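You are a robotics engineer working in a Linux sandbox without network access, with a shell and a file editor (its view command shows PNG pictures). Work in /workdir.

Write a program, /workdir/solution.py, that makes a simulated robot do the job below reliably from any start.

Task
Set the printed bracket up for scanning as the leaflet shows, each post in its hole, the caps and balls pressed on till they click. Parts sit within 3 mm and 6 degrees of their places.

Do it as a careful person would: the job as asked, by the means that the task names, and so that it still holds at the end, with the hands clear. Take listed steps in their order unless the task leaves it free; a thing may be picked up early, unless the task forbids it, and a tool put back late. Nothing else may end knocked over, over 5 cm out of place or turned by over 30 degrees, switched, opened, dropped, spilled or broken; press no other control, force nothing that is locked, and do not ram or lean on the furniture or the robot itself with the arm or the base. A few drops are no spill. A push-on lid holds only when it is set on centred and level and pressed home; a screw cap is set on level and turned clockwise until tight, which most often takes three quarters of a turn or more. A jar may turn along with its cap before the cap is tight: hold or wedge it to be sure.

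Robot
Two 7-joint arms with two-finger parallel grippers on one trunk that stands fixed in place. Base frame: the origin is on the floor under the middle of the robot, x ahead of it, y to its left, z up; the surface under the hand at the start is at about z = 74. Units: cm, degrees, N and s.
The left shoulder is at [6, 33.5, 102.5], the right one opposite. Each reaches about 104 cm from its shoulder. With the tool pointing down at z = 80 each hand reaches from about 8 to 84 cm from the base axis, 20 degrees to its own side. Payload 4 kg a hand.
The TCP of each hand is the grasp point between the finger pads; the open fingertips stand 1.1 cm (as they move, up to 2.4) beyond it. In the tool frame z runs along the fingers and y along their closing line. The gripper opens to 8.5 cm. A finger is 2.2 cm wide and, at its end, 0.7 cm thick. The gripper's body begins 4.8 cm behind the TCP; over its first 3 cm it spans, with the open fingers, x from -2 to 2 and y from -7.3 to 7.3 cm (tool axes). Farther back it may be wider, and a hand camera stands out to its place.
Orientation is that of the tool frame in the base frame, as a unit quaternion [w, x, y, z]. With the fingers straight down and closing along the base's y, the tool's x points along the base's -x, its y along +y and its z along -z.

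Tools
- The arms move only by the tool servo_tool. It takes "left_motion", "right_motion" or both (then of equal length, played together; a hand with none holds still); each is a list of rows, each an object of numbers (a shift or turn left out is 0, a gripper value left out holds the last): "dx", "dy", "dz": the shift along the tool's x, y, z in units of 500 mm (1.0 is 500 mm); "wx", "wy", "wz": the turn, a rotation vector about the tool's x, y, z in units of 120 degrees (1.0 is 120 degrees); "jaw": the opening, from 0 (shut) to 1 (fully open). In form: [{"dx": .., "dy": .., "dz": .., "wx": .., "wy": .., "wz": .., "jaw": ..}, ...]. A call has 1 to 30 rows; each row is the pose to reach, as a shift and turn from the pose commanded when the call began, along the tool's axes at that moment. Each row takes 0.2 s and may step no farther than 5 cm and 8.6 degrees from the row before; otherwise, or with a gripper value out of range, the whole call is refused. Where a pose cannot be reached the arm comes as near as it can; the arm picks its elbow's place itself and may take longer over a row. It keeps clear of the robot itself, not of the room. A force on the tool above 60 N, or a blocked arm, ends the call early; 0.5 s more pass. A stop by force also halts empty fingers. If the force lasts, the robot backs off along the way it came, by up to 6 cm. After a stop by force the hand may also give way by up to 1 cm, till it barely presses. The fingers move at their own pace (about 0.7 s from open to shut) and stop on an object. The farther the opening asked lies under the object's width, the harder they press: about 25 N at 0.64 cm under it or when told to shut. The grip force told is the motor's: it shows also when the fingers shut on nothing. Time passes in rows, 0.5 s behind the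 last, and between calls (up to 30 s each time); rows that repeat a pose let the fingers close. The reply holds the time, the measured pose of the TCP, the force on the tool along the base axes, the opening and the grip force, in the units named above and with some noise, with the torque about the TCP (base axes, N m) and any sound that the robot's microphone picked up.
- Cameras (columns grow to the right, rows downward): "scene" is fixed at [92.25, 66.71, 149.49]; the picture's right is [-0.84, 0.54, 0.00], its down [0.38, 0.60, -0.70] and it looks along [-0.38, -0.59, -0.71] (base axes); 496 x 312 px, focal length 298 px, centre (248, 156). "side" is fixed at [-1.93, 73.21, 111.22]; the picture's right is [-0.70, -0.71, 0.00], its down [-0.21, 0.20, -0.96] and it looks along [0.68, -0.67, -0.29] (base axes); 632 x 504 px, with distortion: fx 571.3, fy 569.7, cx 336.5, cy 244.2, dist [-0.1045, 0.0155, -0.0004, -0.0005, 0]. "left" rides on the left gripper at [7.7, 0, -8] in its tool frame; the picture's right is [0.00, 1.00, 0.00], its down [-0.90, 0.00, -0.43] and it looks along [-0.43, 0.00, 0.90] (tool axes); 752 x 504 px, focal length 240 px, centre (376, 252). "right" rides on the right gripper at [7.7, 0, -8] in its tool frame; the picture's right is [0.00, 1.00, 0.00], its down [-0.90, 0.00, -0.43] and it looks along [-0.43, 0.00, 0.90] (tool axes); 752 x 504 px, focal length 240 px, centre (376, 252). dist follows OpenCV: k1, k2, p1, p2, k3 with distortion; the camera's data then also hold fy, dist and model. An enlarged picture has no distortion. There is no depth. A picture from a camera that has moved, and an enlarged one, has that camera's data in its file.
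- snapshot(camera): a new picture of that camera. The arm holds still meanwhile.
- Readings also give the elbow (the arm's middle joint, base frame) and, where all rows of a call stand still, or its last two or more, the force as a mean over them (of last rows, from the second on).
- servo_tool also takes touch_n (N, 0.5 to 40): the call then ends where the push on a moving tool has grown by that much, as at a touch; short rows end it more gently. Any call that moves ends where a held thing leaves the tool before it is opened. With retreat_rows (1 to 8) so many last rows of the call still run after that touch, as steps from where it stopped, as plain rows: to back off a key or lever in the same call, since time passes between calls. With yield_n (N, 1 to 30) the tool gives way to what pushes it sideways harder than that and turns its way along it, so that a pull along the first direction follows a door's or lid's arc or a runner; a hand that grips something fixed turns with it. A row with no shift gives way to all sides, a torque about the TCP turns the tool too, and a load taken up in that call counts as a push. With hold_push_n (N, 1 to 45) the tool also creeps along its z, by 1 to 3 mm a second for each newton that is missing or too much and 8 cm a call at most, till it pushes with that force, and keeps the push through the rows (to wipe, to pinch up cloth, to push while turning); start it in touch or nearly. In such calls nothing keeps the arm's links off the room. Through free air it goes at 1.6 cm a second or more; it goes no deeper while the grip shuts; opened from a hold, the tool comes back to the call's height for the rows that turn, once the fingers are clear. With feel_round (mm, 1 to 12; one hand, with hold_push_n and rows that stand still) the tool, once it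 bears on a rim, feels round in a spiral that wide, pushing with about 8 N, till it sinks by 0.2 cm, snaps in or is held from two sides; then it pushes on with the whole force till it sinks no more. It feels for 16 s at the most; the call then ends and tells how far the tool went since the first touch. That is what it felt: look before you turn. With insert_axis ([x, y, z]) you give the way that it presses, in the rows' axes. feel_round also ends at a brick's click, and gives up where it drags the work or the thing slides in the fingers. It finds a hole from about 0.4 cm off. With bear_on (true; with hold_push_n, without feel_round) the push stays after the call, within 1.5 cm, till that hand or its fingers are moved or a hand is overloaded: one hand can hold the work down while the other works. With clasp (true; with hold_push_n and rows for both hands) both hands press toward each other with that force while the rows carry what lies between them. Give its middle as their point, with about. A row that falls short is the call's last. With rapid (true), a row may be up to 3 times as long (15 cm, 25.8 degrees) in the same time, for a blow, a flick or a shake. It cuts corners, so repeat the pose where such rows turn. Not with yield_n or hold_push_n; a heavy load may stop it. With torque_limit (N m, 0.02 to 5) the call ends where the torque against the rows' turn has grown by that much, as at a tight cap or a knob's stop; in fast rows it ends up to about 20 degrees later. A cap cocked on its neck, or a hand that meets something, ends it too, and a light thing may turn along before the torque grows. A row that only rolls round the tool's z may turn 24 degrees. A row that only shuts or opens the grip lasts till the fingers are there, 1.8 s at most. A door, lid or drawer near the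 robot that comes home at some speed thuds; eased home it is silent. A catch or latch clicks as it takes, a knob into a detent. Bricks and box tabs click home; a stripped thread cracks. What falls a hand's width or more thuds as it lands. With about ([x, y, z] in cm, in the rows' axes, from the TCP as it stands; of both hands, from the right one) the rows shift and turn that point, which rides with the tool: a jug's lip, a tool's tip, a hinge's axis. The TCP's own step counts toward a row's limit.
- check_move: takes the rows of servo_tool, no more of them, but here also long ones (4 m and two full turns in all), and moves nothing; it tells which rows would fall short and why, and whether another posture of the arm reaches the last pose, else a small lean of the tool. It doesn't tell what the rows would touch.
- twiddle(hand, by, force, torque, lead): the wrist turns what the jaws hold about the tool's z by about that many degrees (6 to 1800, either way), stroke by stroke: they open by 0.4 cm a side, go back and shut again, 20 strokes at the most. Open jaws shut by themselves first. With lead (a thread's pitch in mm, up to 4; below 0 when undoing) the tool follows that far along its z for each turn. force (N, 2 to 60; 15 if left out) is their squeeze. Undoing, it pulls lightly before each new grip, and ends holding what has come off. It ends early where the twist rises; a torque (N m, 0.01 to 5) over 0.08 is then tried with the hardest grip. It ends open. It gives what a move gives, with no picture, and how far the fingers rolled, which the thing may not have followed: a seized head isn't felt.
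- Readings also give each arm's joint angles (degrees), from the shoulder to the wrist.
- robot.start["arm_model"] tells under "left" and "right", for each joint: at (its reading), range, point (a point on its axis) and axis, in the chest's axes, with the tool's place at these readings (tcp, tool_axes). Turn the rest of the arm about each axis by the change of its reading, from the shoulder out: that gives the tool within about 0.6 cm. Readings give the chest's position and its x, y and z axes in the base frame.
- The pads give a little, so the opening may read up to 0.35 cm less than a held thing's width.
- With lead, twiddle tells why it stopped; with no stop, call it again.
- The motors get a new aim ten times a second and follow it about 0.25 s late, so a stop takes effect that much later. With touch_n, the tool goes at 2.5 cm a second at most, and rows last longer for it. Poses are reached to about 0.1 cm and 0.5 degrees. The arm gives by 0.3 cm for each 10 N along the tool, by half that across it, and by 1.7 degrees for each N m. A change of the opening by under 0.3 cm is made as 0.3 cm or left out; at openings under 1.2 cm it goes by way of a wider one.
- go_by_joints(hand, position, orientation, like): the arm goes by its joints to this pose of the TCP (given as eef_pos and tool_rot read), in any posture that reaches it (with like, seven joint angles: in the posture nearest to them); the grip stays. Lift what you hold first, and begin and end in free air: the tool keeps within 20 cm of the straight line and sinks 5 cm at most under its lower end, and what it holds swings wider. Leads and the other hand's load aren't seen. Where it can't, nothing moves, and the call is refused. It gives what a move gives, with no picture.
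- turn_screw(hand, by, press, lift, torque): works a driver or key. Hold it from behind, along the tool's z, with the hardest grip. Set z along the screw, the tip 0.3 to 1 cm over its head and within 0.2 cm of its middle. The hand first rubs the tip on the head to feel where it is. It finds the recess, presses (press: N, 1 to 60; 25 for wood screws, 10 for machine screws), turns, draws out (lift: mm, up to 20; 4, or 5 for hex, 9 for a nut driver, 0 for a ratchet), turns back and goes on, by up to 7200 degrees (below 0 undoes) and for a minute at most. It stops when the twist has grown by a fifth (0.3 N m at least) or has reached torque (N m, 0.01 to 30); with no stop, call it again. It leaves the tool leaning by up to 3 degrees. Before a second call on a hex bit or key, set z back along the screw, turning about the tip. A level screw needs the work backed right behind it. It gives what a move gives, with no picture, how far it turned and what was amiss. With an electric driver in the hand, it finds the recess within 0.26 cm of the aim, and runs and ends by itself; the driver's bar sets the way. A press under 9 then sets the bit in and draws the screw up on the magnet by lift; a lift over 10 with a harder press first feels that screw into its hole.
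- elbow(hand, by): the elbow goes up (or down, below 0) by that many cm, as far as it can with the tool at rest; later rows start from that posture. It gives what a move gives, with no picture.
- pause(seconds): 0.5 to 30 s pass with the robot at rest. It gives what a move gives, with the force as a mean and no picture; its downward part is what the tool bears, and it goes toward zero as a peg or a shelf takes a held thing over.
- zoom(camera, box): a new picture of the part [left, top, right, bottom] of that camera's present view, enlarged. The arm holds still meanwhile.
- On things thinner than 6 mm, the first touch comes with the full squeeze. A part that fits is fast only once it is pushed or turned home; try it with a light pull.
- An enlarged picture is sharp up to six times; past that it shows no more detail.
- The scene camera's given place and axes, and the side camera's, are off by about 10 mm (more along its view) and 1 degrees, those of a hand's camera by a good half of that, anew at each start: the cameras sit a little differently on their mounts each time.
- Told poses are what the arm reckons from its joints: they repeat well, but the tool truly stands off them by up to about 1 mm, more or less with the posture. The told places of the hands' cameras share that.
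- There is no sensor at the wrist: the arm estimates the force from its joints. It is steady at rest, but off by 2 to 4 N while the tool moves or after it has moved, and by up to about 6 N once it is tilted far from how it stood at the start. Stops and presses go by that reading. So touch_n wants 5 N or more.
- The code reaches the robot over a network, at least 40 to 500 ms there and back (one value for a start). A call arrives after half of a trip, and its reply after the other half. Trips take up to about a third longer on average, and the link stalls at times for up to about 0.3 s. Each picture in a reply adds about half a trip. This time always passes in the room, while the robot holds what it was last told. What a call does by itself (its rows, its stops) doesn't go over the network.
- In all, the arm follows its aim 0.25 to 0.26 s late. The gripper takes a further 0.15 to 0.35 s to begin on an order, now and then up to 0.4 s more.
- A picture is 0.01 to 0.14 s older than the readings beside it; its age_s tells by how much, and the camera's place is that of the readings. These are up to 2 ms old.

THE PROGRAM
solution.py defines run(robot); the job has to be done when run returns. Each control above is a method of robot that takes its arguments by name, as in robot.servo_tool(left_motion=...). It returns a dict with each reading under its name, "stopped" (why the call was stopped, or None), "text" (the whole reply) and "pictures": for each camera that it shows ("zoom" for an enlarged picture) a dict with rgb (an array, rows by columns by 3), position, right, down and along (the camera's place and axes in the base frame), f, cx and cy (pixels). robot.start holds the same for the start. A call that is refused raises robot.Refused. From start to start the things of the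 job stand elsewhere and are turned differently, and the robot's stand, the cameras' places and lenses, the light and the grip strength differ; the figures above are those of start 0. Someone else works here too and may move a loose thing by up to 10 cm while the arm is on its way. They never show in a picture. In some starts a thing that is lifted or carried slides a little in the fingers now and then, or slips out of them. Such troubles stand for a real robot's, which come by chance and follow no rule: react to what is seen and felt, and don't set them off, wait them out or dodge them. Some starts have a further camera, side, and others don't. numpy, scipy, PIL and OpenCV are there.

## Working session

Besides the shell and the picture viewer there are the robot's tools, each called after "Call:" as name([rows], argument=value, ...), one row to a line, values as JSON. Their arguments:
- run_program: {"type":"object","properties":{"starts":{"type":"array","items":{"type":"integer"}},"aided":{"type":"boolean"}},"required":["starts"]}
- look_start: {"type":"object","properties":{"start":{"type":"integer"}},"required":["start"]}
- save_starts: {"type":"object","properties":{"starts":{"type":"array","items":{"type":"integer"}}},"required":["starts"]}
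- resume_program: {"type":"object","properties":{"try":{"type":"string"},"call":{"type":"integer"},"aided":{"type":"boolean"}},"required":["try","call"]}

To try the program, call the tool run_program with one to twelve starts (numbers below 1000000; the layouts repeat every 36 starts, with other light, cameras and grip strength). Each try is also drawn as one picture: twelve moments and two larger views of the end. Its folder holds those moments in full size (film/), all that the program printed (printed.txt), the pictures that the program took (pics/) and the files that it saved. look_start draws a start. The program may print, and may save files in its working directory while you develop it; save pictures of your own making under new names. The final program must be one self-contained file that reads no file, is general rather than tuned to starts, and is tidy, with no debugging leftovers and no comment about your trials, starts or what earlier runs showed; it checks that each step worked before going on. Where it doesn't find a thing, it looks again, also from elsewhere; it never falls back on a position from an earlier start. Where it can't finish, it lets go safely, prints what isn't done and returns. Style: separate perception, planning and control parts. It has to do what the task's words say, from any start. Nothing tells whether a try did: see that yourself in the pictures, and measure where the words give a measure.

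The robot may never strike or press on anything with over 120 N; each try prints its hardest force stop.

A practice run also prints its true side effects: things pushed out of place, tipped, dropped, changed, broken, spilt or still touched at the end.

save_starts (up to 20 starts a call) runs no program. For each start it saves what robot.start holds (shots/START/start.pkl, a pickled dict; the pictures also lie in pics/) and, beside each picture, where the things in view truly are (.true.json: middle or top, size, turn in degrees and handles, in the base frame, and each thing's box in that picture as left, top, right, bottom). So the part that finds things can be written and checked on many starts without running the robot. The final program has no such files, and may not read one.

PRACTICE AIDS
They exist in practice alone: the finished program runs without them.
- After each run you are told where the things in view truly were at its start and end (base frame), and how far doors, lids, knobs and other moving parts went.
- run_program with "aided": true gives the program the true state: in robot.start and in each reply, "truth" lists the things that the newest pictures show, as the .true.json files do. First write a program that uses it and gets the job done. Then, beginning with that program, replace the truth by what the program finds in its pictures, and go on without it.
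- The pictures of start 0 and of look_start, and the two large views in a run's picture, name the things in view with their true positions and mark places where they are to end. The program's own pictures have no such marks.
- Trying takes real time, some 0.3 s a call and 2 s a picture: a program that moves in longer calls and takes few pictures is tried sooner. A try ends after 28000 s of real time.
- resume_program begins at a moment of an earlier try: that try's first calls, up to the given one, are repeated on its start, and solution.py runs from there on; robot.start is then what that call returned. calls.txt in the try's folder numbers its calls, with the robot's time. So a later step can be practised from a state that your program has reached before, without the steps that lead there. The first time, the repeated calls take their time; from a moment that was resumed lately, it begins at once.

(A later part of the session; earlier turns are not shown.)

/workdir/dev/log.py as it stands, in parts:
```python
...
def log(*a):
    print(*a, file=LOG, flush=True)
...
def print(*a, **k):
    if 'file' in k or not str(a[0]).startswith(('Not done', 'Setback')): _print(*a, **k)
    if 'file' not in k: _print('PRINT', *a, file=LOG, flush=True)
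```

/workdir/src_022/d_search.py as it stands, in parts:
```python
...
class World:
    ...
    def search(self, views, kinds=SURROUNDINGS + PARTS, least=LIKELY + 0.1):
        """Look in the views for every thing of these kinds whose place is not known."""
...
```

```bash
cd /workdir && cat src/d_search.py
```

```text
def outline_contrast(kind, frame, shifts, views, masks):
    """For each shift of the frame, how much the kind's colours start at its outlines, and how many points tell."""
    total, count = np.zeros((2, len(shifts)))
    for view, mask in zip(views, masks):
        scale = view.scale(apply(frame, kind.heart))
        edges = visible_edges(Thing(kind, frame), view, spacing=max(3.0, 0.07 * kind.radius * scale), border=-200)
        edges = edges[~np.isin(edges.materials, ('any', 'ring'))]
        if len(edges.points):
            pixels = view.project(apply(frame, edges.points) + shifts[:, None])
            weight = sample(mask, pixels) * np.where(edges.materials == kind.material, 1.0, 0.5)
            offset = max(1.5, scale * np.clip(0.05 * kind.radius, 0.2, 0.45))
            total += np.sum(weight * contrast(view, edges, pixels, offset), axis=1)
            count += weight.sum(1)
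    return total, count + 6


def outline_score(thing, views, masks):
    total, count = outline_contrast(thing.kind, thing.frame, np.zeros((1, 3)), views, masks)
    return max(total[0] / count[0], 0.0)


def grid_about(span, step):
    """Level shifts up to a span, which may differ along x and y."""
    ticks = [np.arange(-n, n + 1) * step for n in np.round(np.ones(2) * span / step)]
    return np.stack(np.meshgrid(*ticks, [0.0]), -1).reshape(-1, 3)


def best_nearby(thing, span, yaws, views, masks):
    """The thing at the level shift and the turn about its heart that the views bear out best."""
    shifts = grid_about(span, np.clip(thing.kind.radius / 16, 0.2, 0.7))
    options = []
    for yaw in yaws:
        turned = thing.turned(Z, yaw).frame
        total, count = outline_contrast(thing.kind, turned, shifts, views, masks)
        evidence = total - 0.15 * count
        options.append((evidence.max(), shifted(turned, shifts[evidence.argmax()])))
    return Thing(thing.kind, max(options, key=lambda option: option[0])[1])


def share_seen(material, points, views, masks):
    """For a grid of points, the summed likeness to the material and the number of views that show each."""
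    votes, count = np.zeros((2,) + points.shape[:2], np.float32)
    for view, mask in zip(views, masks):
        pixels = view.project(points)
        shown = sample(mask, pixels)
        votes += shown * sample(view.likeness(material), pixels)
        count += shown
    return votes, count


SURE, LIKELY, FAINT = 0.6, 0.35, 0.15   # merits of a sighting


def table_grid(area, step):
    return np.stack(np.meshgrid(*[np.arange(a, b, step) for a, b in np.transpose(area)], [TABLE_Z]), -1)[:, :, 0]


def find_table_colour(view):
    """The colour of the bare table: the commonest hue over its area, at the usual lightness."""
    pixels = view.project(table_grid(WITHIN_TABLE, 1.0))
    colours = np.log(sample(view.smooth, pixels)[sample(view.open_area([]), pixels) > 0.9] + 1)
    hues = colours[:, [0, 2]] - colours[:, [1]]
    alike = max(KDTree(hues).query_ball_point(hues[::10], 0.04), key=len)
    return np.exp(np.median(colours[alike], axis=0))


def find_table(views):
    """The lowest and the highest corner of the table top, less a narrow border."""
    grid = table_grid([(-10, -110), (140, 110)], 0.5)
    votes, count = share_seen('table', grid, views, [view.open_area([]) for view in views])
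    evidence = cv2.boxFilter((votes - 0.5 * count) / (count + 0.1), -1, tuple(int(n) for n in TABLE_SIZE / 0.5))
    middle = np.clip(grid.reshape(-1, 3)[evidence.argmax(), :2],
                     WITHIN_TABLE[1] - TABLE_SIZE / 2, WITHIN_TABLE[0] + TABLE_SIZE / 2)
    return middle + np.array([[-1], [1]]) * (TABLE_SIZE / 2 - 1.5)


def blur(image, width):
    return cv2.GaussianBlur(image, (0, 0), width)


def yaws_of(kind, tilt):
    if kind is LEAFLET:
        return np.arange(-15, 16, 3)
    period = kind.period if tilt % 180 == 0 else 360
    return np.arange(0, period or 1, 6 if kind.radius > 5 else 20)


def settle(thing, views, blockers, askew=False):
    """Fit a thing that rests on a level top, or one that may lie askew at any height."""
    may_turn = thing.kind.period > 0 or 20 < thing.tilt < 160
    spread = [0.4, 0.4, 0.4, 10, 10, 10] if askew else [0.5, 0.5, 0.03, 0, 0, 6 * may_turn]
    scale = max(view.scale(thing.centre) for view in views)
    return fit(thing, views, np.eye(3), spread, np.clip(0.45 * scale, 6, 16), blockers)


def askew_guesses(thing, views, masks, floor):
    """The thing at the few places nearby and the turns of any sort that the views bear out best."""
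    kind = thing.kind
    if kind.period:
        turns = product(range(-90, 90, 15), range(-36, 37, 12), (-8, 0, 8))
    else:
        step = 15 if kind.radius > 4 else 30
        turns = product(range(0, 360, step), range(-90, 91, step), [0])
    level = grid_about(2.8, 0.4)
    shifts = np.concatenate([level + height * Z for height in np.arange(0, 4.5, 0.4)])
    options = []
    for angles in turns:
        axes = thing.frame[:3, :3] @ Rotation.from_euler('XYZ', angles, degrees=True).as_matrix()
        frame = pose(thing.centre, axes) @ pose(-np.array(kind.heart))
        frame = shifted(frame, (floor - lowest(frame, kind.corners)) * Z)
        total, count = outline_contrast(kind, frame, shifts, views, masks)
        evidence = total - 0.15 * count
        options.append((evidence.max(), shifted(frame, shifts[evidence.argmax()])))
    return [Thing(kind, frame) for _, frame in sorted(options, key=lambda option: -option[0])[:10]]


def right_way_round(thing, view, blockers):
    """A cap or a lying part, turned end for end if a close view bears that out better."""
    if (abs(thing.tilt - 90) > 10 and thing.kind is not CAP) or thing.kind.period or view.scale(thing.centre) < 30:
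        return thing
    fits = [settle(start, [view], blockers) for start in (thing, thing.end_for_end())]
    return fits[1][0] if fits[1][1] > fits[0][1] + 0.02 else thing


def face_stripe(plate, views):
    """The plate, turned round if its stripe shows on the other side."""
    def stripe_seen(frame):
        band = [[(x, y, 0) for x in np.linspace(-9, 9, 19)] for y in np.linspace(-9.7, -7.3, 9)]
        return sum(sample(view.likeness('amber') * view.open_area([]), view.project(apply(frame, band))).max(0).sum()
                   for view in views)
    return Thing(PLATE, max(plate.frame, plate.frame @ pose(rotation=turn(Z, 180)), key=stripe_seen))


def is_over(block, points):
    return np.all(np.abs(apply(inverse(block.frame), points)[..., :2]) < block.kind.corners.max(0)[:2], axis=-1)


class World:
    """What is known of the table: the things that stand loose on it, and the parts already seated."""

    def __init__(self, loose=(), seated=(), table=WITHIN_TABLE):
        self.loose = list(loose)
        self.seated = list(seated)
        self.table = table
        self.carried = None   # the kind of the part that a hand holds
        self.refuted = []     # things that a closer look did not bear out

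    def without(self, thing):
        """The world less one loose thing; without the plate, what is seated on it stays where it was."""
        loose = [other for other in self.loose if other is not thing]
        if thing.kind is PLATE:
            return World(loose + self.seated_things(), [], self.table)
        return World(loose, self.seated, self.table)

    def all_of(self, kind):
        return [thing for thing in self.loose if thing.kind is kind]

    @property
    def plate(self):
        return next(iter(self.all_of(PLATE)), None)

    def seated_things(self):
        return [Thing(seat.kind, seat.frame(self.plate)) for seat in self.seated if self.plate]

    def things(self):
        return self.loose + self.seated_things()

    def next_to_take(self, kind):
        """The loose parts of a kind; if some lie on the plate, where they are in the way, only those."""
        things = self.all_of(kind)
        return [thing for thing in things if self.plate and is_over(self.plate, thing.centre)] or things

    def missing(self, kind):
        due = 1 if kind in SURROUNDINGS else sum(seat.kind is kind and seat not in self.seated for seat in SEATS)
        return due - len(self.all_of(kind)) - (kind is self.carried)

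    def floor(self, points):
        """The height of the table, plate or rack under each point."""
        height = np.full(points.shape[:-1], TABLE_Z)
        for block in self.loose:
            if block.kind.holes:
                height[is_over(block, points)] = apply(block.frame, block.kind.holes[0])[2]
        return height

    def in_hole(self, thing):
        return thing.tilt < 5 and thing.frame[2, 3] < self.floor(thing.centre[None])[0] - PEG_LENGTH / 2

    def masks(self, kind, views, racks=False):
        """For each view, where no known thing could be taken for this kind; racks count only if asked."""
        alike = [thing for thing in self.things() if thing.kind is LEAFLET or (thing.kind is DRUM and kind is BALL)
                 or (thing.kind.material == kind.material and (racks or kind.holes or not thing.kind.holes))]
        return [view.open_area(alike) * (kind is LEAFLET or view.over(self.table)) for view in views]

    def seeds(self, kind, tilt, views, masks):
        """Frames at which the views agree on a patch of the kind's material, each with how far it may be off."""
        resting = kind.resting(tilt)
        if kind is LEAFLET:
            return [(shifted(resting, (86, 0, TABLE_Z)), np.array([10, 26]))]
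        size = np.linalg.norm(apply(resting, kind.corners)[:, :2], axis=1).max() / 2
        step = np.clip(size / 4, 0.3, 1.0)
        floor = table_grid(self.table, step)
        if kind in PARTS:
            floor[..., 2] = self.floor(floor)
        votes, count = share_seen(kind.material, floor + apply(resting, kind.heart), views, masks)
        share = votes / (count + 0.3)
        patch = blur(share, size / step) - 0.6 * blur(share, 2.5 * size / step)
        peaks = (patch == cv2.dilate(patch, np.ones((7, 7)))) & (patch > 0.03)
        order = np.argsort(-patch[peaks])[:self.missing(kind) + (2 if size > 2 else 5)]
        return [(shifted(resting, point), 0.6 + 0.8 * size) for point in floor[peaks][order]]

    def hole_seeds(self, kind, views, masks):
        """Frames of a pegged part in the holes over which the views show its material."""
        blocks = [block for block in self.loose if block.kind.holes]
        feet = np.array([apply(block.frame, hole) - PEG_LENGTH * Z for block in blocks for hole in block.kind.holes])
        if not len(feet):
            return []
        votes, count = share_seen(kind.material, feet[None] + kind.heart, views, masks)
        share = votes[0] / (count[0] + 0.3)
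        return [(pose(feet[i]), 0.2) for i in np.argsort(-share)[:10] if share[i] > 0.3]

    def candidates(self, kind, tilt, views):
        """Things of this kind that the views may show at this tilt, each with a merit from 0 to 1."""
        masks = self.masks(kind, views)
        found = []
        seeds = self.seeds(kind, tilt, views, self.masks(kind, views, racks=True))
        if kind.has_peg and tilt == 0:
            seeds += self.hole_seeds(kind, views, masks)
        for frame, span in seeds:
            thing = Thing(kind, frame)
            around = thing.centre + grid_about(span, np.min(span) / 2)
            worth = [min(view.scale(thing.centre), 15) * sample(mask, view.project(around)[None]).mean() ** 2
                     for view, mask in zip(views, masks)]
            chosen = [i for i in np.argsort(worth)[::-1][:8 if kind is LEAFLET else 4] if worth[i] > 0.2]
            some, their_masks = [views[i] for i in chosen], [masks[i] for i in chosen]
            thing = best_nearby(thing, span, yaws_of(kind, tilt), some, their_masks)
            if outline_score(thing, some, their_masks) > 0.1:
                found.append(self.appraise(face_stripe(thing, some) if kind is PLATE else thing, some, their_masks))
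        return found

    def appraise(self, thing, views, masks, trust=0.0, askew=False):
        """Fit a thing to the views; its merit joins how well edges and colours bear it out, or trust for the colours."""
        thing, support = settle(thing, views, self.things(), askew)
        return np.sqrt(max(outline_score(thing, views, masks), trust) * support), thing

    def doubt(self, thing):
        """What is taken off a sighting's merit for the times that the like of it proved false."""
        return 0.1 * sum(other.kind is thing.kind and abs(other.tilt - thing.tilt) < 30
                         and np.linalg.norm(other.centre - thing.centre) < thing.kind.radius for other in self.refuted)

    def search(self, views, kinds=SURROUNDINGS + PARTS, least=LIKELY + 0.1):
        """Look in the views for every thing of these kinds whose place is not known."""
        for kind in kinds:
            found = []
            for tilt in kind.tilts:
                if len(apart([item for item in found if item[0] > SURE])) < self.missing(kind):
                    found += [(merit - self.doubt(seen), seen) for merit, seen in self.candidates(kind, tilt, views)]
            self.loose += apart([item for item in found if item[0] > least])[:max(self.missing(kind), 0)]

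    def refind(self, thing, view):
        """Bring a loose thing's pose up to date from a view; forget it and return False if it is gone."""
        others = self.without(thing)
        masks = others.masks(thing.kind, [view])
        yaws = np.arange(0, 360, 15) if thing.kind is BALL and thing.tilt > 20 else [0]
        starts = [thing, best_nearby(thing, 0.8, yaws, [view], masks)]
        trust = 0.4 if thing.kind.material == LONG_RACK.material and self.in_hole(thing) else 0.22
        found = [others.appraise(start, [view], masks, trust) for start in starts]
        merit, seen = max(found, key=lambda item: item[0] + 0.15 * (thing.kind is PLATE and item is found[0]))
        if merit > LIKELY:
            thing.frame = right_way_round(seen, view, others.things()).frame
        else:
            self.loose.remove(thing)
            self.refuted.append(thing)
        return merit > LIKELY

    def study(self, thing, views):
        """From close views of several sides, find how a fallen part lies, on a level top or against other things."""
        self.loose.remove(thing)
        kind, masks = thing.kind, self.masks(thing.kind, views)
        floor = self.floor(thing.centre + grid_about(2, 1)).min()
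        resting = [(merit + 0.08, seen) for tilt in kind.tilts for merit, seen in self.candidates(kind, tilt, views)]
        askew = [self.appraise(guess, views, masks, askew=True) for guess in askew_guesses(thing, views, masks, floor)]
        askew = [(merit, seen) for merit, seen in askew
                 if not any(np.less(difference(kind, seen.frame, other.frame), (0.8, 3)).all() for _, other in resting)]
        merit, seen = max(resting + askew, key=lambda item: item[0])
        if merit > LIKELY + 0.15:
            self.loose.append(Thing(kind, seen.frame, astray=True))
        else:
            self.refuted.append(thing)

    def update(self, view, target=None):
        """Check the target, if any, and every loose thing that a wide view shows well; search for those that have moved."""
        for thing in list(self.loose):
            others = [other for other in self.things() if not other.kind.holes
                      and np.linalg.norm(other.centre - view.eye) < np.linalg.norm(thing.centre - view.eye)]
            pixels = view.project(0.7 * thing.skin + 0.3 * thing.centre)[None]
            shown, bare = (sample(image, pixels).mean() for image in (view.open_area(others), view.likeness('table')))
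            in_plain_sight = thing.kind is not LEAFLET and shown > 0.85 and view.scale(thing.centre) > 6
            if thing is target or (in_plain_sight and bare > 0.6):
                self.refind(thing, view)
        self.search([view])


def apart(found):
    """The things among (merit, thing) pairs that overlap no better one, the best first."""
    kept = []
    for _, thing in sorted(found, key=lambda item: -item[0]):
        if all(np.linalg.norm((thing.centre - other.centre)[:2]) > 0.7 * thing.kind.radius for other in kept):
            kept.append(thing)
    return kept


def sight_holes(view, plate):
    """The plate's holes that a view shows and their places in the picture, found with a rough camera pose."""
    mask = view.open_area([])
    seen = best_nearby(plate, 4.2, (-3, 0, 3), [view], [mask])
    seen, _ = fit(seen, [view], np.eye(3), [1, 1, 1, 0, 0, 2], 10)
    seen, support = fit(seen, [view], np.eye(3), [0.5, 0.5, 0.5, 1, 1, 1], 3)
    pixels = view.project(apply(seen.frame, HOLES))
    shown = (sample(mask, pixels[None])[0] > 0.9) & (support > 0.7)
    return np.array(HOLES)[shown], pixels[shown]


def remount(views, mount):
    for view in views:
        view.frame = view.tool @ mount


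def calibrate(views, told):
    """From one hand's views, two of them over the plate: the camera's true mount and the plate, or None."""
    guesses = []
    for depth in (0, -1.6, 1.6):
        mount = told @ pose(depth * Z)
        remount(views, mount)
        guesses += [(*found, mount) for view in views[:2] for found in World().candidates(PLATE, 0, [view])]
    if not guesses:
        return None
    _, plate, rough = max(guesses, key=lambda guess: guess[0])
    remount(views, rough)
    sightings = [(view, *sight_holes(view, plate)) for view in views]
    sightings = [sighting for sighting in sightings if len(sighting[1]) >= 10]
    spread = np.array([1.0] * 3 + [0.8] * 3 + [2, 2, 0.03, 0.05, 0.05, 3])

    def unpack(values):
        return rough @ nudge(values[:6] * spread[:6]), plate.frame @ nudge(values[6:] * spread[6:])

    def misses(values):
        mount, frame = unpack(values)
        rows = [values]
        for view, holes, pixels in sightings:
            as_seen = apply(view.frame @ inverse(view.tool @ mount) @ frame, holes)
            rows.append((view.project(as_seen) - pixels).ravel() / (0.1 * view.scale(plate.centre)))
        return np.concatenate(rows)

    solution = least_squares(misses, np.zeros(12), loss='soft_l1')
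    if len(sightings) < 3 or np.std(solution.fun[12:]) > 1:
        return None
    mount, frame = unpack(solution.x)
    remount(views, mount)
    return mount, Thing(PLATE, frame)


def first_unless_bettered(fits, least):
    """The thing of the first fit, or of another that is clearly better borne out; None below the least support."""
    thing, support = max(fits, key=lambda item: item[1] + 0.1 * (item is fits[0]))
    return thing if support > least else None


def find_in_hand(held, view, blockers):
    """Fit a held part, which may have slid, mostly down, or turned in the plane of the pads; None if it doesn't show."""
    kind, closing = held.kind, view.tool[:3, 1]
    level = unit(np.cross(closing, Z))
    axes = np.stack([level, closing, np.cross(level, closing)], 1)
    pivot = apply(view.tool, (0, 0, fingertip(kind.width) - 1.1))
    slides = grid_about((0.6, 1.5), 0.15)[:, [0, 2, 1]]
    mask = view.open_area([])
    starts = []
    for angle in range(-24, 25, 6):
        turned = pose(pivot, turn(closing, angle)) @ shifted(held.frame, -pivot)
        scores = np.divide(*outline_contrast(kind, turned, slides @ axes.T, [view], [mask]))
        scores -= np.linalg.norm(slides * [0.2, 0, 0.04], axis=1) + 0.003 * abs(angle)
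        starts.append((scores.max(), shifted(turned, axes @ slides[scores.argmax()])))
    slid = max(starts, key=lambda item: item[0])[1]

    def fitted(start, spread=(0.06, 0.1, 0.1, 1, 2, 2)):
        return fit(start, [view], axes, spread, 20, blockers)

    fits = [fitted(held)]
    if kind is BALL:
        rolled = [fitted(held.turned(level, angle), (0.06, 0.1, 0.1, 5, 2, 5)) for angle in (0, -10, 10)]
        fits = [max(fits + rolled, key=lambda item: item[1])]
    if kind is REST_POST:
        fits.append(fitted(held.end_for_end()))
    fits += [fitted(Thing(kind, frame), (0.1, 0.1, 0.3, 1, 5, 3))
             for frame in (slid, shifted(held.frame, -0.4 * Z), shifted(held.frame, -0.8 * Z))]
    return first_unless_bettered(fits, 0.2)


def find_plate_nearby(world, view, held=()):
    """Fit the plate in a close view; None if it is not about where it was."""
    fits = []
    for shift in [0 * X, *circle(0.7, count=6)]:
        start = Thing(PLATE, shifted(world.plate.frame, shift))
        blockers = [*held, *(Thing(seat.kind, seat.frame(start)) for seat in world.seated)]
        fits.append(fit(start, [view], np.eye(3), [0.3, 0.3, 0.1, 0.1, 0.1, 0.5], 20, blockers))
        if fits[-1][1] > 0.75:
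            return fits[-1][0]
    return fits[0][0] if fits[0][1] > 0.45 else None


def find_on_seat(world, seat, view):
    """Fit a part that should stand on its seat, or nearly; None if it doesn't show there."""
    plate = find_plate_nearby(world, view) or world.plate
    others = [Thing(other.kind, other.frame(plate)) for other in world.seated if other is not seat]
    starts = [(0, [0.1, 0.1, 0.1, 1, 1, 1], max(0.2 * view.scale(plate.centre), 4)),
              (seat.kind.entry, [0.4, 0.4, 0.4, 8, 8, 3], 20)]
    fits = [fit(Thing(seat.kind, shifted(seat.frame(plate), height * Z)), [view], np.eye(3), spread, reach, others)
            for height, spread, reach in starts]
    thing = first_unless_bettered(fits, 0.45)
    return thing and Thing(seat.kind, world.plate.frame @ inverse(plate.frame) @ thing.frame)
```

```bash
cd /workdir && cat src/e_plan.py
```

```text
# =============================================================================
# Planning
# =============================================================================

class Kinematics:
    """One arm's joints, solved with the third joint (the elbow's swing) held still."""

    def __init__(self, model, chest):
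        self.at = np.array(model['at'], float)
        self.limits = np.array(model['range'], float)
        self.points = apply(chest, model['point'])
        self.axes = unit(np.array(model['axis']) @ chest[:3, :3].T)
        self.tool = chest @ pose(model['tcp'], Rotation.from_matrix(np.array(model['tool_axes']).T).as_matrix())
        self.shoulder = self.points[1]
        self.wrist_in_tool = apply(inverse(self.tool), self.points[5])
        roll, bend = turn(self.axes[4], -self.at[4]), turn(self.axes[5], -self.at[5])
        self.straight_wrist = roll @ bend @ turn(self.axes[6], -self.at[6]) @ self.tool[:3, :3]
        hinge = roll @ self.axes[5]
        self.wrist_basis = np.stack([np.cross(hinge, self.axes[4]), hinge, self.axes[4]], 1)
        self.last_sign = np.sign(roll @ bend @ self.axes[6] @ self.axes[4])

    def _upper_arm(self, q):
        """The forearm's turn, the wrist's place, and how that place moves with the joints 1, 2 and 4."""
        rotation, point = np.tile(np.eye(3), (len(q), 1, 1)), np.tile(self.points[0], (len(q), 1))
        points, axes = [], []
        for j, following in enumerate((1, 2, 3, 5)):
            points.append(point)
            axes.append(rotation @ self.axes[j])
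            rotation = rotation @ turn(self.axes[j], q[:, j] - self.at[j])
            point = point + rotation @ (self.points[following] - self.points[j])
        return rotation, point, np.cross(axes, point - np.array(points))[[0, 1, 3]].transpose(1, 0, 2)

    def solve(self, tools, swing_angle):
        """Joint angles for an array of tool poses, and each one's margin to the limits in degrees."""
        tools = np.reshape(tools, (-1, 4, 4))
        goal = tools[:, :3, :3] @ self.wrist_in_tool + tools[:, :3, 3]
        q = np.tile([0.0, 45.0, swing_angle, 60.0, 0, 0, 0], (len(goal), 1))
        for _ in range(10):
            _, wrist, slopes = self._upper_arm(q)
            step = np.linalg.solve(slopes @ np.swapaxes(slopes, 1, 2) + np.eye(3), slopes @ (goal - wrist)[..., None])[..., 0]
            q[:, [0, 1, 3]] += np.clip(np.degrees(step), -25, 25)
            q[:, 3] = np.maximum(q[:, 3], self.limits[3, 0])
        rotation, wrist, _ = self._upper_arm(q)
        m = np.swapaxes(rotation, 1, 2) @ tools[:, :3, :3] @ self.straight_wrist.T
        m = self.wrist_basis.T @ m @ self.wrist_basis
        q[:, 4] = np.degrees(np.arctan2(m[:, 1, 2], m[:, 0, 2]))
        q[:, 5] = np.degrees(np.arccos(np.clip(m[:, 2, 2], -1, 1)))
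        q[:, 6] = self.last_sign * np.degrees(np.arctan2(m[:, 2, 1], -m[:, 2, 0]))
        margin = np.minimum(q - self.limits[:, 0], self.limits[:, 1] - q).min(1)
        margin = np.minimum(margin, q[:, 5] - 10)
        return q, np.where(np.linalg.norm(goal - wrist, axis=1) < 0.2, margin, -99.0)

    def drawn_in(self, tool, reach=67.0):
        """The pose, moved level toward the shoulder until the wrist is within easy reach."""
        wrist = apply(tool, self.wrist_in_tool) - self.shoulder
        excess = np.linalg.norm(wrist[:2]) - np.sqrt(reach ** 2 - wrist[2] ** 2)
        return shifted(tool, -unit(wrist * [1, 1, 0]) * max(excess, 0))


YAWS = np.arange(0, 360, 30)
PITCHES = (0, 10, -10, 20, -20, 30, -30, 38, -38, 45, -45, 52, -52)
EASINGS = np.array([(x, 0, z) for x in (0, -0.5, 0.5) for z in (0, -0.4, -0.75)])   # for grasps in a tight place
CAMERA = np.array([7.7, 0, -8])
HAND_BOUNDS = np.array([(15.0, -72.0, TABLE_Z + 0.1), (100.0, 74.0, 200.0)])
RELEASE_SPARE = 0.9
SHOVE = 2.5
AWKWARD = 6.0   # the cost of a transfer above which a stopover is tried
HIGH = 102.0
SWEEP = np.array([0, 1.5, 3, 5.5, 9])[:, None] * Z


def hand_boxes(opening):
    """The hand as boxes; its body is given more room than the fingers."""
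    links = 5.1 + 0.25 * opening
    return np.concatenate([finger_boxes(opening), [[(-2.2, -links, -5), (2.2, links, -3)]],
                           BODY_BOXES + np.array([-0.5, 0.5])[:, None]])


def box_corners(boxes):
    return np.where(np.indices((2, 2, 2)).reshape(3, -1).T, boxes[:, None, 1], boxes[:, None, 0]).reshape(-1, 3)


def clearance(tools, boxes, points, enough=2.0):
    """How near the boxes come to the points at any of these poses; 0 if they leave the room over the table."""
    corners, least = box_corners(boxes), enough
    low, high = corners.min(0) - enough, corners.max(0) + enough
    for tool in tools:
        placed = apply(tool, corners)
        if np.any(placed < HAND_BOUNDS[0]) or np.any(placed > HAND_BOUNDS[1]):
            return 0.0
        local = apply(inverse(tool), points)
        local = local[np.all((local > low) & (local < high), axis=1), None]
        gaps = np.maximum(np.maximum(boxes[:, 0] - local, local - boxes[:, 1]), 0)
        least = np.linalg.norm(gaps, axis=2).min(initial=least)
    return least


def obstacle_points(things):
    return np.concatenate([thing.skin for thing in things])


def tip_corners(width):
    """The outer corners of the fingertips in the tool's frame."""
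    return np.array([(x, side * (width / 2 + 0.7), fingertip(width)) for x in (-1.1, 1.1) for side in (-1, 1)])


def pads_round(point, width, yaws, easings):
    """Tool poses of every pitch that have the middle of the pads at the point, but for the easings."""
    axes = tool_axes(*np.meshgrid(yaws, PITCHES)).reshape(-1, 1, 3, 3)
    return (pose(point, axes) @ pose(easings - (fingertip(width) - 1.1) * Z)).reshape(-1, 4, 4)


def raised_off(floor, tools, width, away=Z):
    """The tool poses, moved away as far as it takes to keep the fingertips off the floor."""
    return shifted(tools, np.maximum(floor + 0.28 - lowest(tools, tip_corners(width)), 0)[:, None] * away / away[2])


def count_between_pads(tools, width, points):
    local = (points - tools[:, None, :3, 3]) @ tools[:, :3, :3]
    return np.sum((np.abs(local[..., 0]) < 0.95) & (local[..., 2] < fingertip(width) - 0.15), axis=1)


def side_grasps(thing, floor):
    """Tool poses that close across a part, each with a cost; a long one may be taken with a lean about its length."""
    kind = thing.kind
    standing = abs(thing.frame[2, 2]) > 0.9
    length = thing.frame[:3, 0 if kind is STRAP else 2]
    if standing and kind is not STRAP:
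        yaws, leans = np.arange(0, 360, 15), [0]
    else:
        yaws = heading(length) + np.array([0, 180])
        leans = np.array([0, 1, -1, 2, -2]) * (4.5 if standing else 11)
    grips, easings = ([*kind.grips, *kind.core[-5::-12]], EASINGS) if thing.astray else (kind.grips, EASINGS[:1])
    tools = []
    for grip in apply(thing.frame, grips):
        level = pads_round(grip, kind.width, yaws, easings)
        too_low = kind.finger_floor - lowest(inverse(thing.frame) @ level, tip_corners(kind.width) * [1, 0, 1])
        level = shifted(level, np.maximum(too_low, 0)[:, None] * thing.frame[:3, 2])
        for lean in leans:
            leaning = pose(grip, turn(length, lean)) @ shifted(level, -grip)
            if standing and lean:
                leaning = shifted(leaning, -Z)
                tools.append(raised_off(floor - 0.15, leaning, kind.width))
            else:
                tools.append(raised_off(floor, leaning, kind.width, turn(length, lean) @ Z))
    tools = np.concatenate(tools)
    hold = firmness(tools, thing)
    return [(tool, 2 * thing.astray * (1 - share)) for tool, share in zip(tools, hold) if share > 0.2]


def firmness(tools, thing):
    """How well the pads take a part from these poses, from 0 to 1."""
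    kind = thing.kind
    local = inverse(tools) @ thing.frame
    if kind is STRAP:
        tips = [lowest(inverse(local), [(x, y, fingertip(kind.width)) for x in (-1.1, 1.1)]) for y in (-1, 1)]
        return (np.abs(local[:, 1, 1]) > 0.9) * ramp(kind.length - np.maximum(*tips), 0.25, 0.7)
    if kind is BALL:
        centre = local[:, :3, :3] @ kind.heart + local[:, :3, 3]
        collar_shows = angle_between(CAMERA - centre, local[:, :3, 2]) > 40
        return collar_shows * (np.abs(centre[:, 0]) < 0.95) * ramp(fingertip(kind.width) - centre[:, 2], 0.25, 0.65)
    return ramp(count_between_pads(tools, kind.width, apply(thing.frame, kind.core)), 0, 15)


def end_grasps(thing, floor):
    """Tool poses that close on the two ends of a fallen part that is short enough, each with a cost."""
    kind = thing.kind
    if not thing.astray or kind.period or kind.length > JAW_SPAN - 2 or abs(thing.tilt - 90) > 15:
        return []
    middle = apply(thing.frame, kind.length / 2 * Z)
    tools = pads_round(middle, kind.length, heading(thing.frame[:3, 2]) + np.array([90, 270]), EASINGS)
    tools = raised_off(floor, tools, kind.length)
    ends = apply(thing.frame, [*circle(0.2), *circle(0.2, kind.length)])
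    return [(tool, 1.5) for tool in tools[count_between_pads(tools, kind.length, ends) == len(ends)]]


def alike_frames(kind, frame):
    """The frames in which a part stands just as it does in this one."""
    return frame @ pose(rotation=turn(Z, np.arange(0, 360, kind.period or 15)))


def resting_frames(kind, tilt, spot):
    """Frames of a part that rests at that tilt on a spot, turned every way."""
    return pose(spot, turn(Z, YAWS)) @ kind.resting(tilt)


def sits_on(seat, thing, plate):
    """Whether no corner of the part is far from where the seat would have it."""
    due = nearest_alike(seat.kind, seat.frame(plate), thing.frame)
    off = np.linalg.norm(apply(thing.frame, seat.kind.corners) - apply(due, seat.kind.corners), axis=1)
    return off.max() < 0.5 and thing.tilt < 7


def follow_thing(tool, thing, before):
    """The tool pose that stands to the thing as this one stood to its earlier frame."""
    return nearest_alike(thing.kind, thing.frame, before) @ inverse(before) @ tool


def centred(kind, in_hand):
    """A part's frame in the tool's once the pads have pushed it to the middle and squared it."""
    by_ends = kind.width_as_held(in_hand) != kind.width
    grip = min(apply(in_hand, [kind.length / 2 * Z] if by_ends else [*kind.grips, *kind.core]), key=np.linalg.norm)
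    if by_ends or kind is STRAP:
        across = in_hand[:3, 2 if by_ends else 1]
        in_hand = pose(grip, swing(across, np.sign(across[1]) * Y)) @ shifted(in_hand, -grip)
    elif kind is not BALL:
        in_hand = pose(grip, swing(in_hand[:3, 2], in_hand[:3, 2] * [1, 0, 1])) @ shifted(in_hand, -grip)
    return shifted(in_hand, -grip[1] * Y)


@dataclass
class Transfer:
    """How one hand takes a thing to a goal, or to a stopover on the table."""
    thing: Thing
    side: str
    grasp: np.ndarray
    opening: float
    cost: float
    stopover: np.ndarray = None


class Planner:
    """Chooses hands, grasps and paths that the arms can reach without touching anything."""

    def __init__(self, readings):
        chest = pose(readings['chest position'], np.array(readings['chest axes']).T)
        self.arms = {side: Kinematics(readings['arm_model'][side], chest) for side in SIDES}
        self.readings = readings
        self.tried = []   # the tool poses already tried for the part in work

    def staleness(self, tools):
        """Higher for poses like those already tried, so that a new try comes from another side."""
        cost = np.zeros(len(tools))
        for old in self.tried:
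            apart_by = angle_between(tools[:, :3, 0], old[:3, 0]) / 20 + np.linalg.norm((tools - old)[:, :3, 3], axis=1) / 3
            cost += 1.5 * np.exp(-apart_by ** 2)
        return cost

    def pose_costs(self, side, tools, lift=8):
        """Lower for poses that are upright and, also if lifted, well within the joints' ranges; infinite out of reach."""
        joints, margin = self.arms[side].solve([tools, shifted(tools, lift * Z)], 0)
        joints, margin = joints[:len(tools)], margin.reshape(2, -1).min(0)
        across = np.maximum(-SIDES[side] * tools[:, 1, 3] - 15, 0)
        roll = np.abs(joints[:, 6] - self.readings[f'{side}_joint angles'][6])
        cost = ((angle_between(tools[:, :3, 2], -Z) / 30) ** 2 + (np.maximum(35 - margin, 0) / 20) ** 2
                + across / 8 + roll / 500)
        return np.where((margin > 8) & (across < 18), cost, np.inf)

    @staticmethod
    def crowding(tool, opening, points):
        """Lower where the hand has more room on its way straight down to the pose; infinite if it has none."""
        boxes = hand_boxes(opening)
        in_reach = points[points[:, 2] > apply(tool, box_corners(boxes))[:, 2].min() - 0.22]
        room = clearance(shifted(np.tile(tool, (len(SWEEP), 1, 1)), SWEEP), boxes, in_reach, 1.2)
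        return 3 * (1.2 - room) ** 2 if room > 0.2 else np.inf

    def best_pose(self, tools, costs, opening, points):
        """The whole cost and the best one of these tool poses, or infinity and None."""
        best = (np.inf, None)
        for i in np.argsort(costs):
            if costs[i] >= best[0] - 0.1:
                break
            cost = costs[i] + self.crowding(tools[i], opening, points)
            if cost < best[0]:
                best = (cost, tools[i])
        return best

    def placing(self, side, kind, in_hand, goals, points):
        """The cost and the tool pose for bringing a part held like this to the best of the goal frames.

        Where the fingers would reach the table first, the part is let go a little over it.
        """
        tools, opening = goals @ inverse(in_hand), kind.width_as_held(in_hand) + RELEASE_SPARE
        drop = np.clip(TABLE_Z + 0.15 - lowest(tools, tip_corners(opening)), 0, 0.7)
        return self.best_pose(shifted(tools, drop[:, None] * Z), self.pose_costs(side, tools) + 3 * drop, opening, points)

    def pressing(self, seat, world, at_work):
        """The hand and the tool pose for pressing on a seated part with shut fingertips; a tilted tool uses their edge."""
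        top = apply(seat.frame(world.plate), seat.kind.corners[:, 2].max() * Z)
        axes = tool_axes(*np.meshgrid(np.arange(0, 360, 15), PITCHES[:7])).reshape(-1, 3, 3)
        contact = fingertip(0) * Z - 1.0 * np.sign(axes[:, 2, :1].round(3)) * X
        tools = pose(top - (axes @ contact[..., None])[..., 0], axes)
        points, tilts = obstacle_points(world.things()), angle_between(axes[:, :, 2], -Z)
        options = {side: self.best_pose(shifted(tools, 0.5 * Z), self.pose_costs(side, tools, 3) + tilts / 12, 0, points)
                   for side in SIDES}
        side = min(options, key=lambda side: options[side][0] + 0.7 * (side != at_work))
        return None if options[side][1] is None else (side, shifted(options[side][1], -0.5 * Z))

    def shoving(self, thing, world):
        """The hand and the two tool poses between which its shut fingertips shove a part into the open, or None."""
        skin, points = thing.skin, obstacle_points(world.without(thing).things())
        height = skin[:, 2].max() - 0.3 * np.ptp(skin[:, 2])
        upper, walls = skin[skin[:, 2] > height], KDTree(points[points[:, 2] > skin[:, 2].min() + 0.4])
        roofs = KDTree(points[points[:, 2] > skin[:, 2].max(), :2])
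        best = (np.inf, None)
        for ahead in circle(1, count=24):
            room = np.mean([min(walls.query(skin + distance * ahead)[0].min(), 2) for distance in (0.5, 1.5, SHOVE)])
            behind = (upper.mean(0) - upper) @ ahead
            sky = min(roofs.query((skin + SHOVE * ahead)[:, :2])[0].mean(), 5)
            outward = ahead[0] * ramp(thing.centre[0], 70, 80)
            hindrance = 3 * (2 - room) + 1.5 * (5 - sky) + 0.4 * np.ptp(behind) + 4 * (outward + 1)
            touch = (upper.mean(0) - behind.max() * ahead) * [1, 1, 0] + height * Z
            axes = tool_axes(*np.meshgrid(heading(ahead) + np.arange(0, 360, 90), PITCHES)).reshape(-1, 3, 3)
            tips = tip_corners(0) @ np.swapaxes(axes, 1, 2)
            tools = pose(touch - tips.mean(1) - (np.ptp(tips @ ahead, axis=1)[:, None] / 2 + 0.6) * ahead, axes)
            tools = shifted(tools, (height - lowest(tools, tip_corners(0)))[:, None] * Z)
            stroke = (SHOVE + 0.6) * ahead
            swept = np.concatenate([skin, *(points - share * stroke for share in (0, 0.33, 0.67, 1))])
            for side in SIDES:
                costs = self.pose_costs(side, tools) + self.staleness(tools) + hindrance
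                cost, tool = self.best_pose(tools, np.where(costs < best[0], costs, np.inf), 0, swept)
                if cost < best[0]:
                    best = (cost, (side, tool, shifted(tool, stroke)))
        return best[1]

    def lookout(self, side, x, y, yaw):
        """A tool pose high over a place on the table, leaning toward it if it lies beyond easy reach."""
        out = SIDES[side]
        tool = pose((np.clip(x, 38, 70), out * np.clip(out * y, -20, 50), TABLE_Z + 24), tool_axes(yaw))
        place = self.arms[side].drawn_in(tool)[:3, 3]
        beyond = ((x, y, 0) - place) * [1, 1, 0]
        return pose(place, swing(-Z, unit(beyond) * max(np.linalg.norm(beyond) - 10, 0) - 24 * Z) @ tool[:3, :3])

    def ways_to_grip(self, thing, world):
        """The (cost, side, tool pose) of every grasp of a thing that an arm reaches, the best first."""
        floor = world.floor(thing.centre[None])[0]
        if floor > thing.centre[2]:
            floor = TABLE_Z
        grasps = side_grasps(thing, floor) + end_grasps(thing, floor)
        tools = np.array([tool for tool, _ in grasps])
        ways = [(cost + extra + 7 * abs(tool[2, 1]), side, tool) for side in SIDES if grasps
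                for (tool, extra), cost in zip(grasps, self.pose_costs(side, tools) + self.staleness(tools))
                if cost < np.inf]
        return sorted(ways, key=lambda way: way[0])

    def transfer(self, thing, goals, world):
        """The best way to take a thing to one of the goal frames in one go, or None."""
        kind = thing.kind
        points = obstacle_points(world.without(thing).things())
        best, bound, placings = None, np.inf, {}
        for cost, side, tool in self.ways_to_grip(thing, world):
            if cost >= bound - 0.1:
                break
            in_hand = centred(kind, inverse(tool) @ thing.frame)
            width = kind.width_as_held(in_hand)
            hold = (side, *in_hand[:3, 0 if kind.period else 2:].round(1).ravel())
            if hold not in placings:
                placings[hold] = self.placing(side, kind, in_hand, goals, points)[0]
            for spare, penalty in ((1.8, 0.0), (0.9, 1.0)):
                total = cost + placings[hold] + penalty
                if total < bound:
                    total += self.crowding(tool, width + spare, points)
                if total < bound:
                    best, bound = Transfer(thing, side, tool, width + spare, total), total
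        return best

    @staticmethod
    def free_spots(kind, world, count):
        """So many places on the table in front of the robot with room round them, the best first."""
        spots = table_grid([(38, -42), (67, 43)], 3).reshape(-1, 3)
        room = KDTree(obstacle_points(world.things())[:, :2]).query(spots[:, :2])[0] - kind.radius
        cost = np.maximum(9 - room, 0) ** 2 + np.abs(spots[:, 1]) + 0.5 * np.abs(spots[:, 0] - 50)
        chosen = []
        for i in np.argsort(cost):
            if room[i] > 1.5 and all(np.linalg.norm(spots[i] - spot) > 12 for spot in chosen):
                chosen.append(spots[i])
        return chosen[:count]

    def staging(self, thing, goals, world, onward_limit):
        """A transfer to a stopover on the table from which the thing can go on at less than that cost, or None."""
        kind, others = thing.kind, world.without(thing)
        points = obstacle_points(others.things())
        if all(self.crowding(tool, kind.width_as_held(inverse(tool) @ thing.frame) + 0.9, points) == np.inf
               for *_, tool in self.ways_to_grip(thing, world)):
            return None
        for spot in self.free_spots(kind, others, 4):
            for tilt, tipping in sorted(zip(kind.tilts, kind.tipping), key=lambda pair: abs(pair[0] - thing.tilt)):
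                onward = np.array([way.cost if (way := self.transfer(Thing(kind, frame), goals, others)) else np.inf
                                   for frame in resting_frames(kind, tilt, spot)[:None if tilt or kind.period else 1]])
                good = np.resize((onward < min(onward.min() + 0.8, onward_limit)) | (thing.tilt > 150), len(YAWS))
                frames = [alike_frames(kind, frame) for past in {0, tipping}
                          for frame in resting_frames(kind, tilt + past, spot)[good]]
                way = self.transfer(thing, np.concatenate(frames), world) if frames else None
                if way:
                    way.stopover = np.concatenate(frames)
                    return way
        return None

    def way_to_seat(self, seat, world):
        """The best transfer that brings a part to the seat, or to a stopover if that is much easier; else None."""
        goals = alike_frames(seat.kind, seat.frame(world.plate))
        things = world.next_to_take(seat.kind)
        direct = min(filter(None, (self.transfer(thing, goals, world) for thing in things)),
                     key=lambda way: way.cost, default=None)
        if direct and direct.cost < AWKWARD:
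            return direct
        limit = direct.cost - 1.5 if direct else np.inf
        return next(filter(None, (self.staging(thing, goals, world, limit) for thing in things)), direct)

    def route(self, side, start, goal, swing_angle, boxes, points):
        """Poses up, across and down from start to goal that the arm can follow, or None."""
        arm = self.arms[side]
        depth = max(-(box_corners(boxes) @ end[2, :3]).min() for end in (start, goal))
        lowest = TABLE_Z + 7 + depth if np.linalg.norm((start - goal)[:2, 3]) > 5 else 0
        for room, lift in product((1.3, 0.5), (0, 2.5, 5, 8, 12, 16, 21)):
            height = max(min(start[2, 3], goal[2, 3]), lowest) + lift
            first, last = (at_height(end, max(end[2, 3], height)) for end in (start, goal))
            middle = (first[:3, 3] + last[:3, 3]) / 2
            outward = (middle - arm.shoulder) * [1, 1, 0]
            inner = middle - unit(outward) * max(np.linalg.norm(outward) - 48, 0)
            leaning = [pose(inner, end[:3, :3]) for end in (first, last)]
            upright = [pose(inner, tool_axes(heading(end[:3, 1]) - 90)) for end in (first, last)]
            for stops in ([], leaning, upright):
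                for winding in (0, -360, 360):
                    corners = [first, *stops, last]
                    across = np.concatenate([blend(a, b, winding * (i == len(stops) // 2))
                                             for i, (a, b) in enumerate(zip(corners, corners[1:]))])
                    joints, margin = arm.solve(np.concatenate([[first], across]), swing_angle)
                    if margin[1:].min() > min(3, margin[0]) - 0.1 > -50 and np.abs(np.diff(joints, axis=0)).max() < 45:
                        if clearance(across, boxes, points) > room:
                            return np.concatenate([blend(start, first), across, blend(last, goal)])
                        break
        return None


def at_height(frame, height):
    return shifted(frame, (height - frame[2, 3]) * Z)


def blend(start, goal, winding=0, step=3.0):
    """Poses from start to goal that ease in and out; the turn about the vertical is made by itself."""
    yaw, last_yaw = heading(start[:3, 1]), heading(goal[:3, 1])
    spin = wrap(last_yaw - yaw) + winding
    lean = turn(Z, -yaw) @ start[:3, :3]
    tip = to_rotvec(lean.T @ turn(Z, -last_yaw) @ goal[:3, :3])
    shift = goal[:3, 3] - start[:3, 3]
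    count = int(max(np.linalg.norm(shift) / step, np.hypot(spin, np.linalg.norm(tip)) / 5.2)) + 1
    share = np.arange(1, count + 1) / count
    share = (share ** 2 * (3 - 2 * share))[:, None]
    return pose(start[:3, 3] + share * shift, turn(Z, yaw + spin * share[:, 0]) @ lean @ from_rotvec(share * tip))
```

```bash
cd /workdir && for s in 151 120; do echo == $s; awk '/^SEAT 7 /,/^SEAT 9 /' runs/022_start$s/log.txt | grep -E "SEAT|touch_n|heard|on seat|in hand|n4 " | sed 's/  */ /g; s/\[ /[/g' | cut -c1-200; done
```

```text
== 151
SEAT 7 cap #0 real 532
 t349 r n4 {'touch_n': 8.0} at[39.19 4.22 76.79] e[0.03 -0.03 -0.06] r0.3 w4.03 g0.0 F[0.3, -0.3, 0.8]
 t352 r n4 at[39.2 4.23 76.82] e[0.01 0.01 0.03] r0.0 w2.21 g35.7 F[0.4, -0.3, 0.8]
 t354 r n4 at[39.22 4.23 79.86] e[0.02 0. 0.04] r0.2 w2.21 g36.4 F[1.0, 0.5, 0.8]
 in hand cap [-0.01 -0.02 0.01] rot[-0.02 -0.37 0. ] sup0.95/0.83/0.79/0.81/0.77
 t364 r n15 {'touch_n': 14.0} at[70.28 -5. 82.48] e[0.3 0.1 1.6] r0.1 w2.21 g35.1 F[-0.9, -1.8, 1.2] heard: snap stopped in row 13 : TOUCH
 t366 r n4 at[70.32 -4.91 82.38] e[0.04 0.09 -0.1 ] r0.1 w3.07 g0.1 F[0.9, -0.4, 1.8]
 on seat cap [-0.01 -0.01 -0.02] rot[-0.23 -0.11 0.01] sup0.83/0.79
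SEAT 8 cap #0 real 591
 t383 l n4 {'touch_n': 8.0} at[55.98 33.8 76.88] e[-0.04 0.02 -0.04] r0.3 w3.99 g0.1 F[-0.5, 0.5, 2.0]
 t386 l n4 at[56. 33.78 76.91] e[0.02 -0.02 0.03] r0.2 w2.21 g35.8 F[-0.6, 0.6, 2.0]
 t387 l n4 at[56.03 33.86 79.92] e[0.03 0.08 0.01] r0.4 w2.21 g35.9 F[-0.3, 0.9, -0.8]
 in hand cap [-0.02 0.04 0. ] rot[0.06 -0.58 -0.06] sup0.98/0.83/0.84/0.82/0.79
 t400 l n14 {'touch_n': 14.0} at[69.25 -12.94 82.63] e[0.24 -0.14 1.51] r0.6 w2.21 g35.2 F[0.5, 1.3, 2.4] stopped in row 14 : TOUCH
 in hand cap [-0.01 0.01 0.05] rot[0.15 -0.88 0.12] sup0.92/0.75/0.63/0.73/0.66
 t403 l n4 at[69.29 -12.94 82.59] e[0.04 0. -0.04] r0.5 w3.07 g0.0 F[-0.2, -0.5, 0.2] heard: snap
 on seat cap [0.02 -0.02 -0.01] rot[0.19 0.06 -0.04] sup0.83/0.79
SEAT 9 target drum #0 real 655
== 120
SEAT 7 cap #0 real 671
 t435 l n4 {'touch_n': 8.0} at[69.18 15.66 76.83] e[0.02 -0. -0.09] r0.1 w4.0 g0.0 F[0.5, -0.5, 0.0]
 t437 l n4 at[69.19 15.66 76.86] e[0.01 0. 0.03] r0.0 w2.15 g32.9 F[0.4, -0.5, -0.1]
 t439 l n4 at[69.15 15.52 79.89] e[-0.04 -0.14 0.03] r0.0 w2.15 g32.5 F[-0.4, -0.7, -0.5]
 in hand cap [-0.01 -0.02 0.02] rot[0.06 -0.54 0.03] sup0.94/0.92/0.94/0.91/0.90
 t448 l n15 {'touch_n': 14.0} at[72.29 -4.92 82.6 ] e[0.36 -0.13 1.66] r0.4 w2.15 g32.7 F[0.7, 0.0, 0.8] stopped in row 14 : TOUCH
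 in hand cap [-0.02 -0. 0.05] rot[0.27 -1.15 0.1 ] sup0.96/0.78/0.26/0.73/0.76
 t451 l n4 at[72.24 -4.98 82.55] e[-0.05 -0.06 -0.05] r0.2 w3.07 g0.1 F[1.5, 0.7, -0.6] heard: snap
 on seat cap [0.06 0.02 -0.02] rot[0.37 -0.24 0.02] sup0.87/0.85
SEAT 8 cap #0 real 726
 t463 l n4 {'touch_n': 8.0} at[47.97 27.58 76.89] e[0.05 -0.01 0.04] r0.2 w4.0 g0.1 F[0.1, -0.2, 0.0]
 t465 l n4 at[47.98 27.57 76.92] e[0.01 -0.01 0.03] r0.1 w2.15 g32.9 F[0.1, -0.3, 0.0]
 t467 l n4 at[47.96 27.54 79.92] e[-0.02 -0.03 0. ] r0.0 w2.15 g33.3 F[1.2, 0.2, -1.5]
 in hand cap [-0. -0.02 -0.01] rot[0.02 -0.46 0.04] sup0.92/0.86/0.88/0.86/0.86
 t478 l n15 {'touch_n': 14.0} at[63.79 -4.48 82.71] e[0.28 -0.18 1.78] r0.3 w2.15 g32.7 F[-0.6, 0.0, 0.3] stopped in row 14 : TOUCH
 in hand cap [0. 0. 0.01] rot[0.02 -0.35 -0.17] sup0.97/0.89/0.90/0.89/0.13
 t480 l n4 at[63.67 -4.46 82.63] e[-0.12 0.02 -0.08] r0.5 w3.07 g0.1 F[0.0, -2.0, -0.7]
 on seat cap [0.09 0.05 -0.01] rot[0.27 -0.01 0.02] sup0.75/0.84
 t487 l n4 at[64. -4.32 84.3 ] e[-0.03 -0. -0.09] r0.1 w0.0 g26.1 F[1.1, 0.7, 0.4]
 t492 l n20 {'touch_n': 36.0} at[64. -4.32 83.67] e[0.53 -0.36 3.37] r0.8 w0.0 g26.4 F[-1.0, 0.6, 2.9] heard: snap stopped in row 20 : TOUCH
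 on seat cap [0.04 0.02 -0.08] rot[0.44 0.14 -0.02] sup0.76/0.25
SEAT 9 target drum #0 real 797
```

```bash
cd /workdir && ls runs/022_start151 && ls runs/022_start151/film | head -20 && tail -3 runs/022_start151/calls.txt | cut -c1-200; ls dev; du -sh runs; df -h /workdir | tail -1
```

```text
calls.txt
film
film.png
log.pkl
log.txt
pics
printed.txt
solution.py
00_0s.png
01_32s.png
02_63s.png
03_113s.png
04_146s.png
05_185s.png
06_233s.png
07_291s.png
08_364s.png
09_453s.png
10_565s.png
11_674s.png
309 667.2 s snapshot
310 667.6 s zoom
311 674.1 s servo_tool
drop.py
full.py
log.py
part.py
survey.py
6.9G	runs
/dev/vda        252G  8.6G   73G  11% /
```

```bash
cd /workdir && python - <<'E'
import re,glob,collections
cnt=collections.Counter()
for f in sorted(glob.glob('runs/0{18,20,21,22}*/log.txt'.replace('{18,20,21,22}','[12][0-9]'))):
    n=int(f.split('/')[1][:3])
    if n<18: continue
    t=open(f).read()
    for m in re.finditer(r'SEAT (\d+) (cap|ball) #\d+.*?(?=\nSEAT|\Z)',t,re.S):
        L=[l for l in m.group(0).split('\n') if 'heard: snap' in l or 'heard: click' in l]
        for l in L:
            how='push14' if "14.0" in l.split('at[')[0] else 'push36' if '36.0' in l.split('at[')[0] else 'feel' if 'feel' in l else 'release' if re.search(r'g0\.\d',l) else 'other'
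            cnt[m.group(2),how]+=1
            if how=='other': print(f,l[:150])
print(cnt)
E
```

```text
Counter({('ball', 'push14'): 37, ('ball', 'push36'): 33, ('cap', 'push36'): 28, ('cap', 'push14'): 14, ('cap', 'release'): 6})
```

```bash
cd /workdir && awk '$2>392 && $2<408' runs/022_start151/calls.txt | cut -c1-200; awk '/^SEAT 8 /,/^SEAT 9 /' runs/022_start151/log.txt | sed 's/  */ /g; s/\[ /[/g' | cut -c1-200 | tail -14; awk '$2>442 && $2<455' runs/022_start120/calls.txt | cut -c1-200
```

```text
170 393.4 s servo_tool
171 393.6 s snapshot
172 394.2 s zoom
173 396.0 s servo_tool
174 399.8 s servo_tool
175 400.1 s zoom
176 402.6 s servo_tool
177 404.6 s servo_tool
178 404.9 s zoom
 view 71 l f848
 in hand cap [-0.02 0.04 0. ] rot[0.06 -0.58 -0.06] sup0.98/0.83/0.84/0.82/0.79
 plate [0.01 -0.01 -0. ] rot[0.01 -0.03 -0. ] sup0.92
 t396 l n3 at[69.28 -12.94 83.92] e[0.04 0.03 -0.04] r0.3 w2.21 g35.4 F[1.2, -1.0, 1.6]
 t400 l n14 {'touch_n': 14.0} at[69.25 -12.94 82.63] e[0.24 -0.14 1.51] r0.6 w2.21 g35.2 F[0.5, 1.3, 2.4] stopped in row 14 : TOUCH
 view 72 l f860
 in hand cap [-0.01 0.01 0.05] rot[0.15 -0.88 0.12] sup0.92/0.75/0.63/0.73/0.66
 plate [0.03 0.03 -0.06] rot[0.01 -0.01 0.13] sup0.91
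 t403 l n4 at[69.29 -12.94 82.59] e[0.04 0. -0.04] r0.5 w3.07 g0.0 F[-0.2, -0.5, 0.2] heard: snap
 t405 l n6 at[69.27 -12.93 89.64] e[-0.02 0.01 0.05] r0.0 w3.07 g0.0 F[-0.8, -0.5, -2.0]
 view 73 l f1344
 plate [0.03 0.03 0.01] rot[-0. -0. 0.16] sup0.91
 on seat cap [0.02 -0.02 -0.01] rot[0.19 0.06 -0.04] sup0.83/0.79
SEAT 9 target drum #0 real 655
183 442.1 s servo_tool
184 442.3 s snapshot
185 442.9 s zoom
186 444.5 s servo_tool
187 448.1 s servo_tool
188 448.4 s zoom
189 450.6 s servo_tool
190 452.5 s servo_tool
191 452.7 s zoom
```

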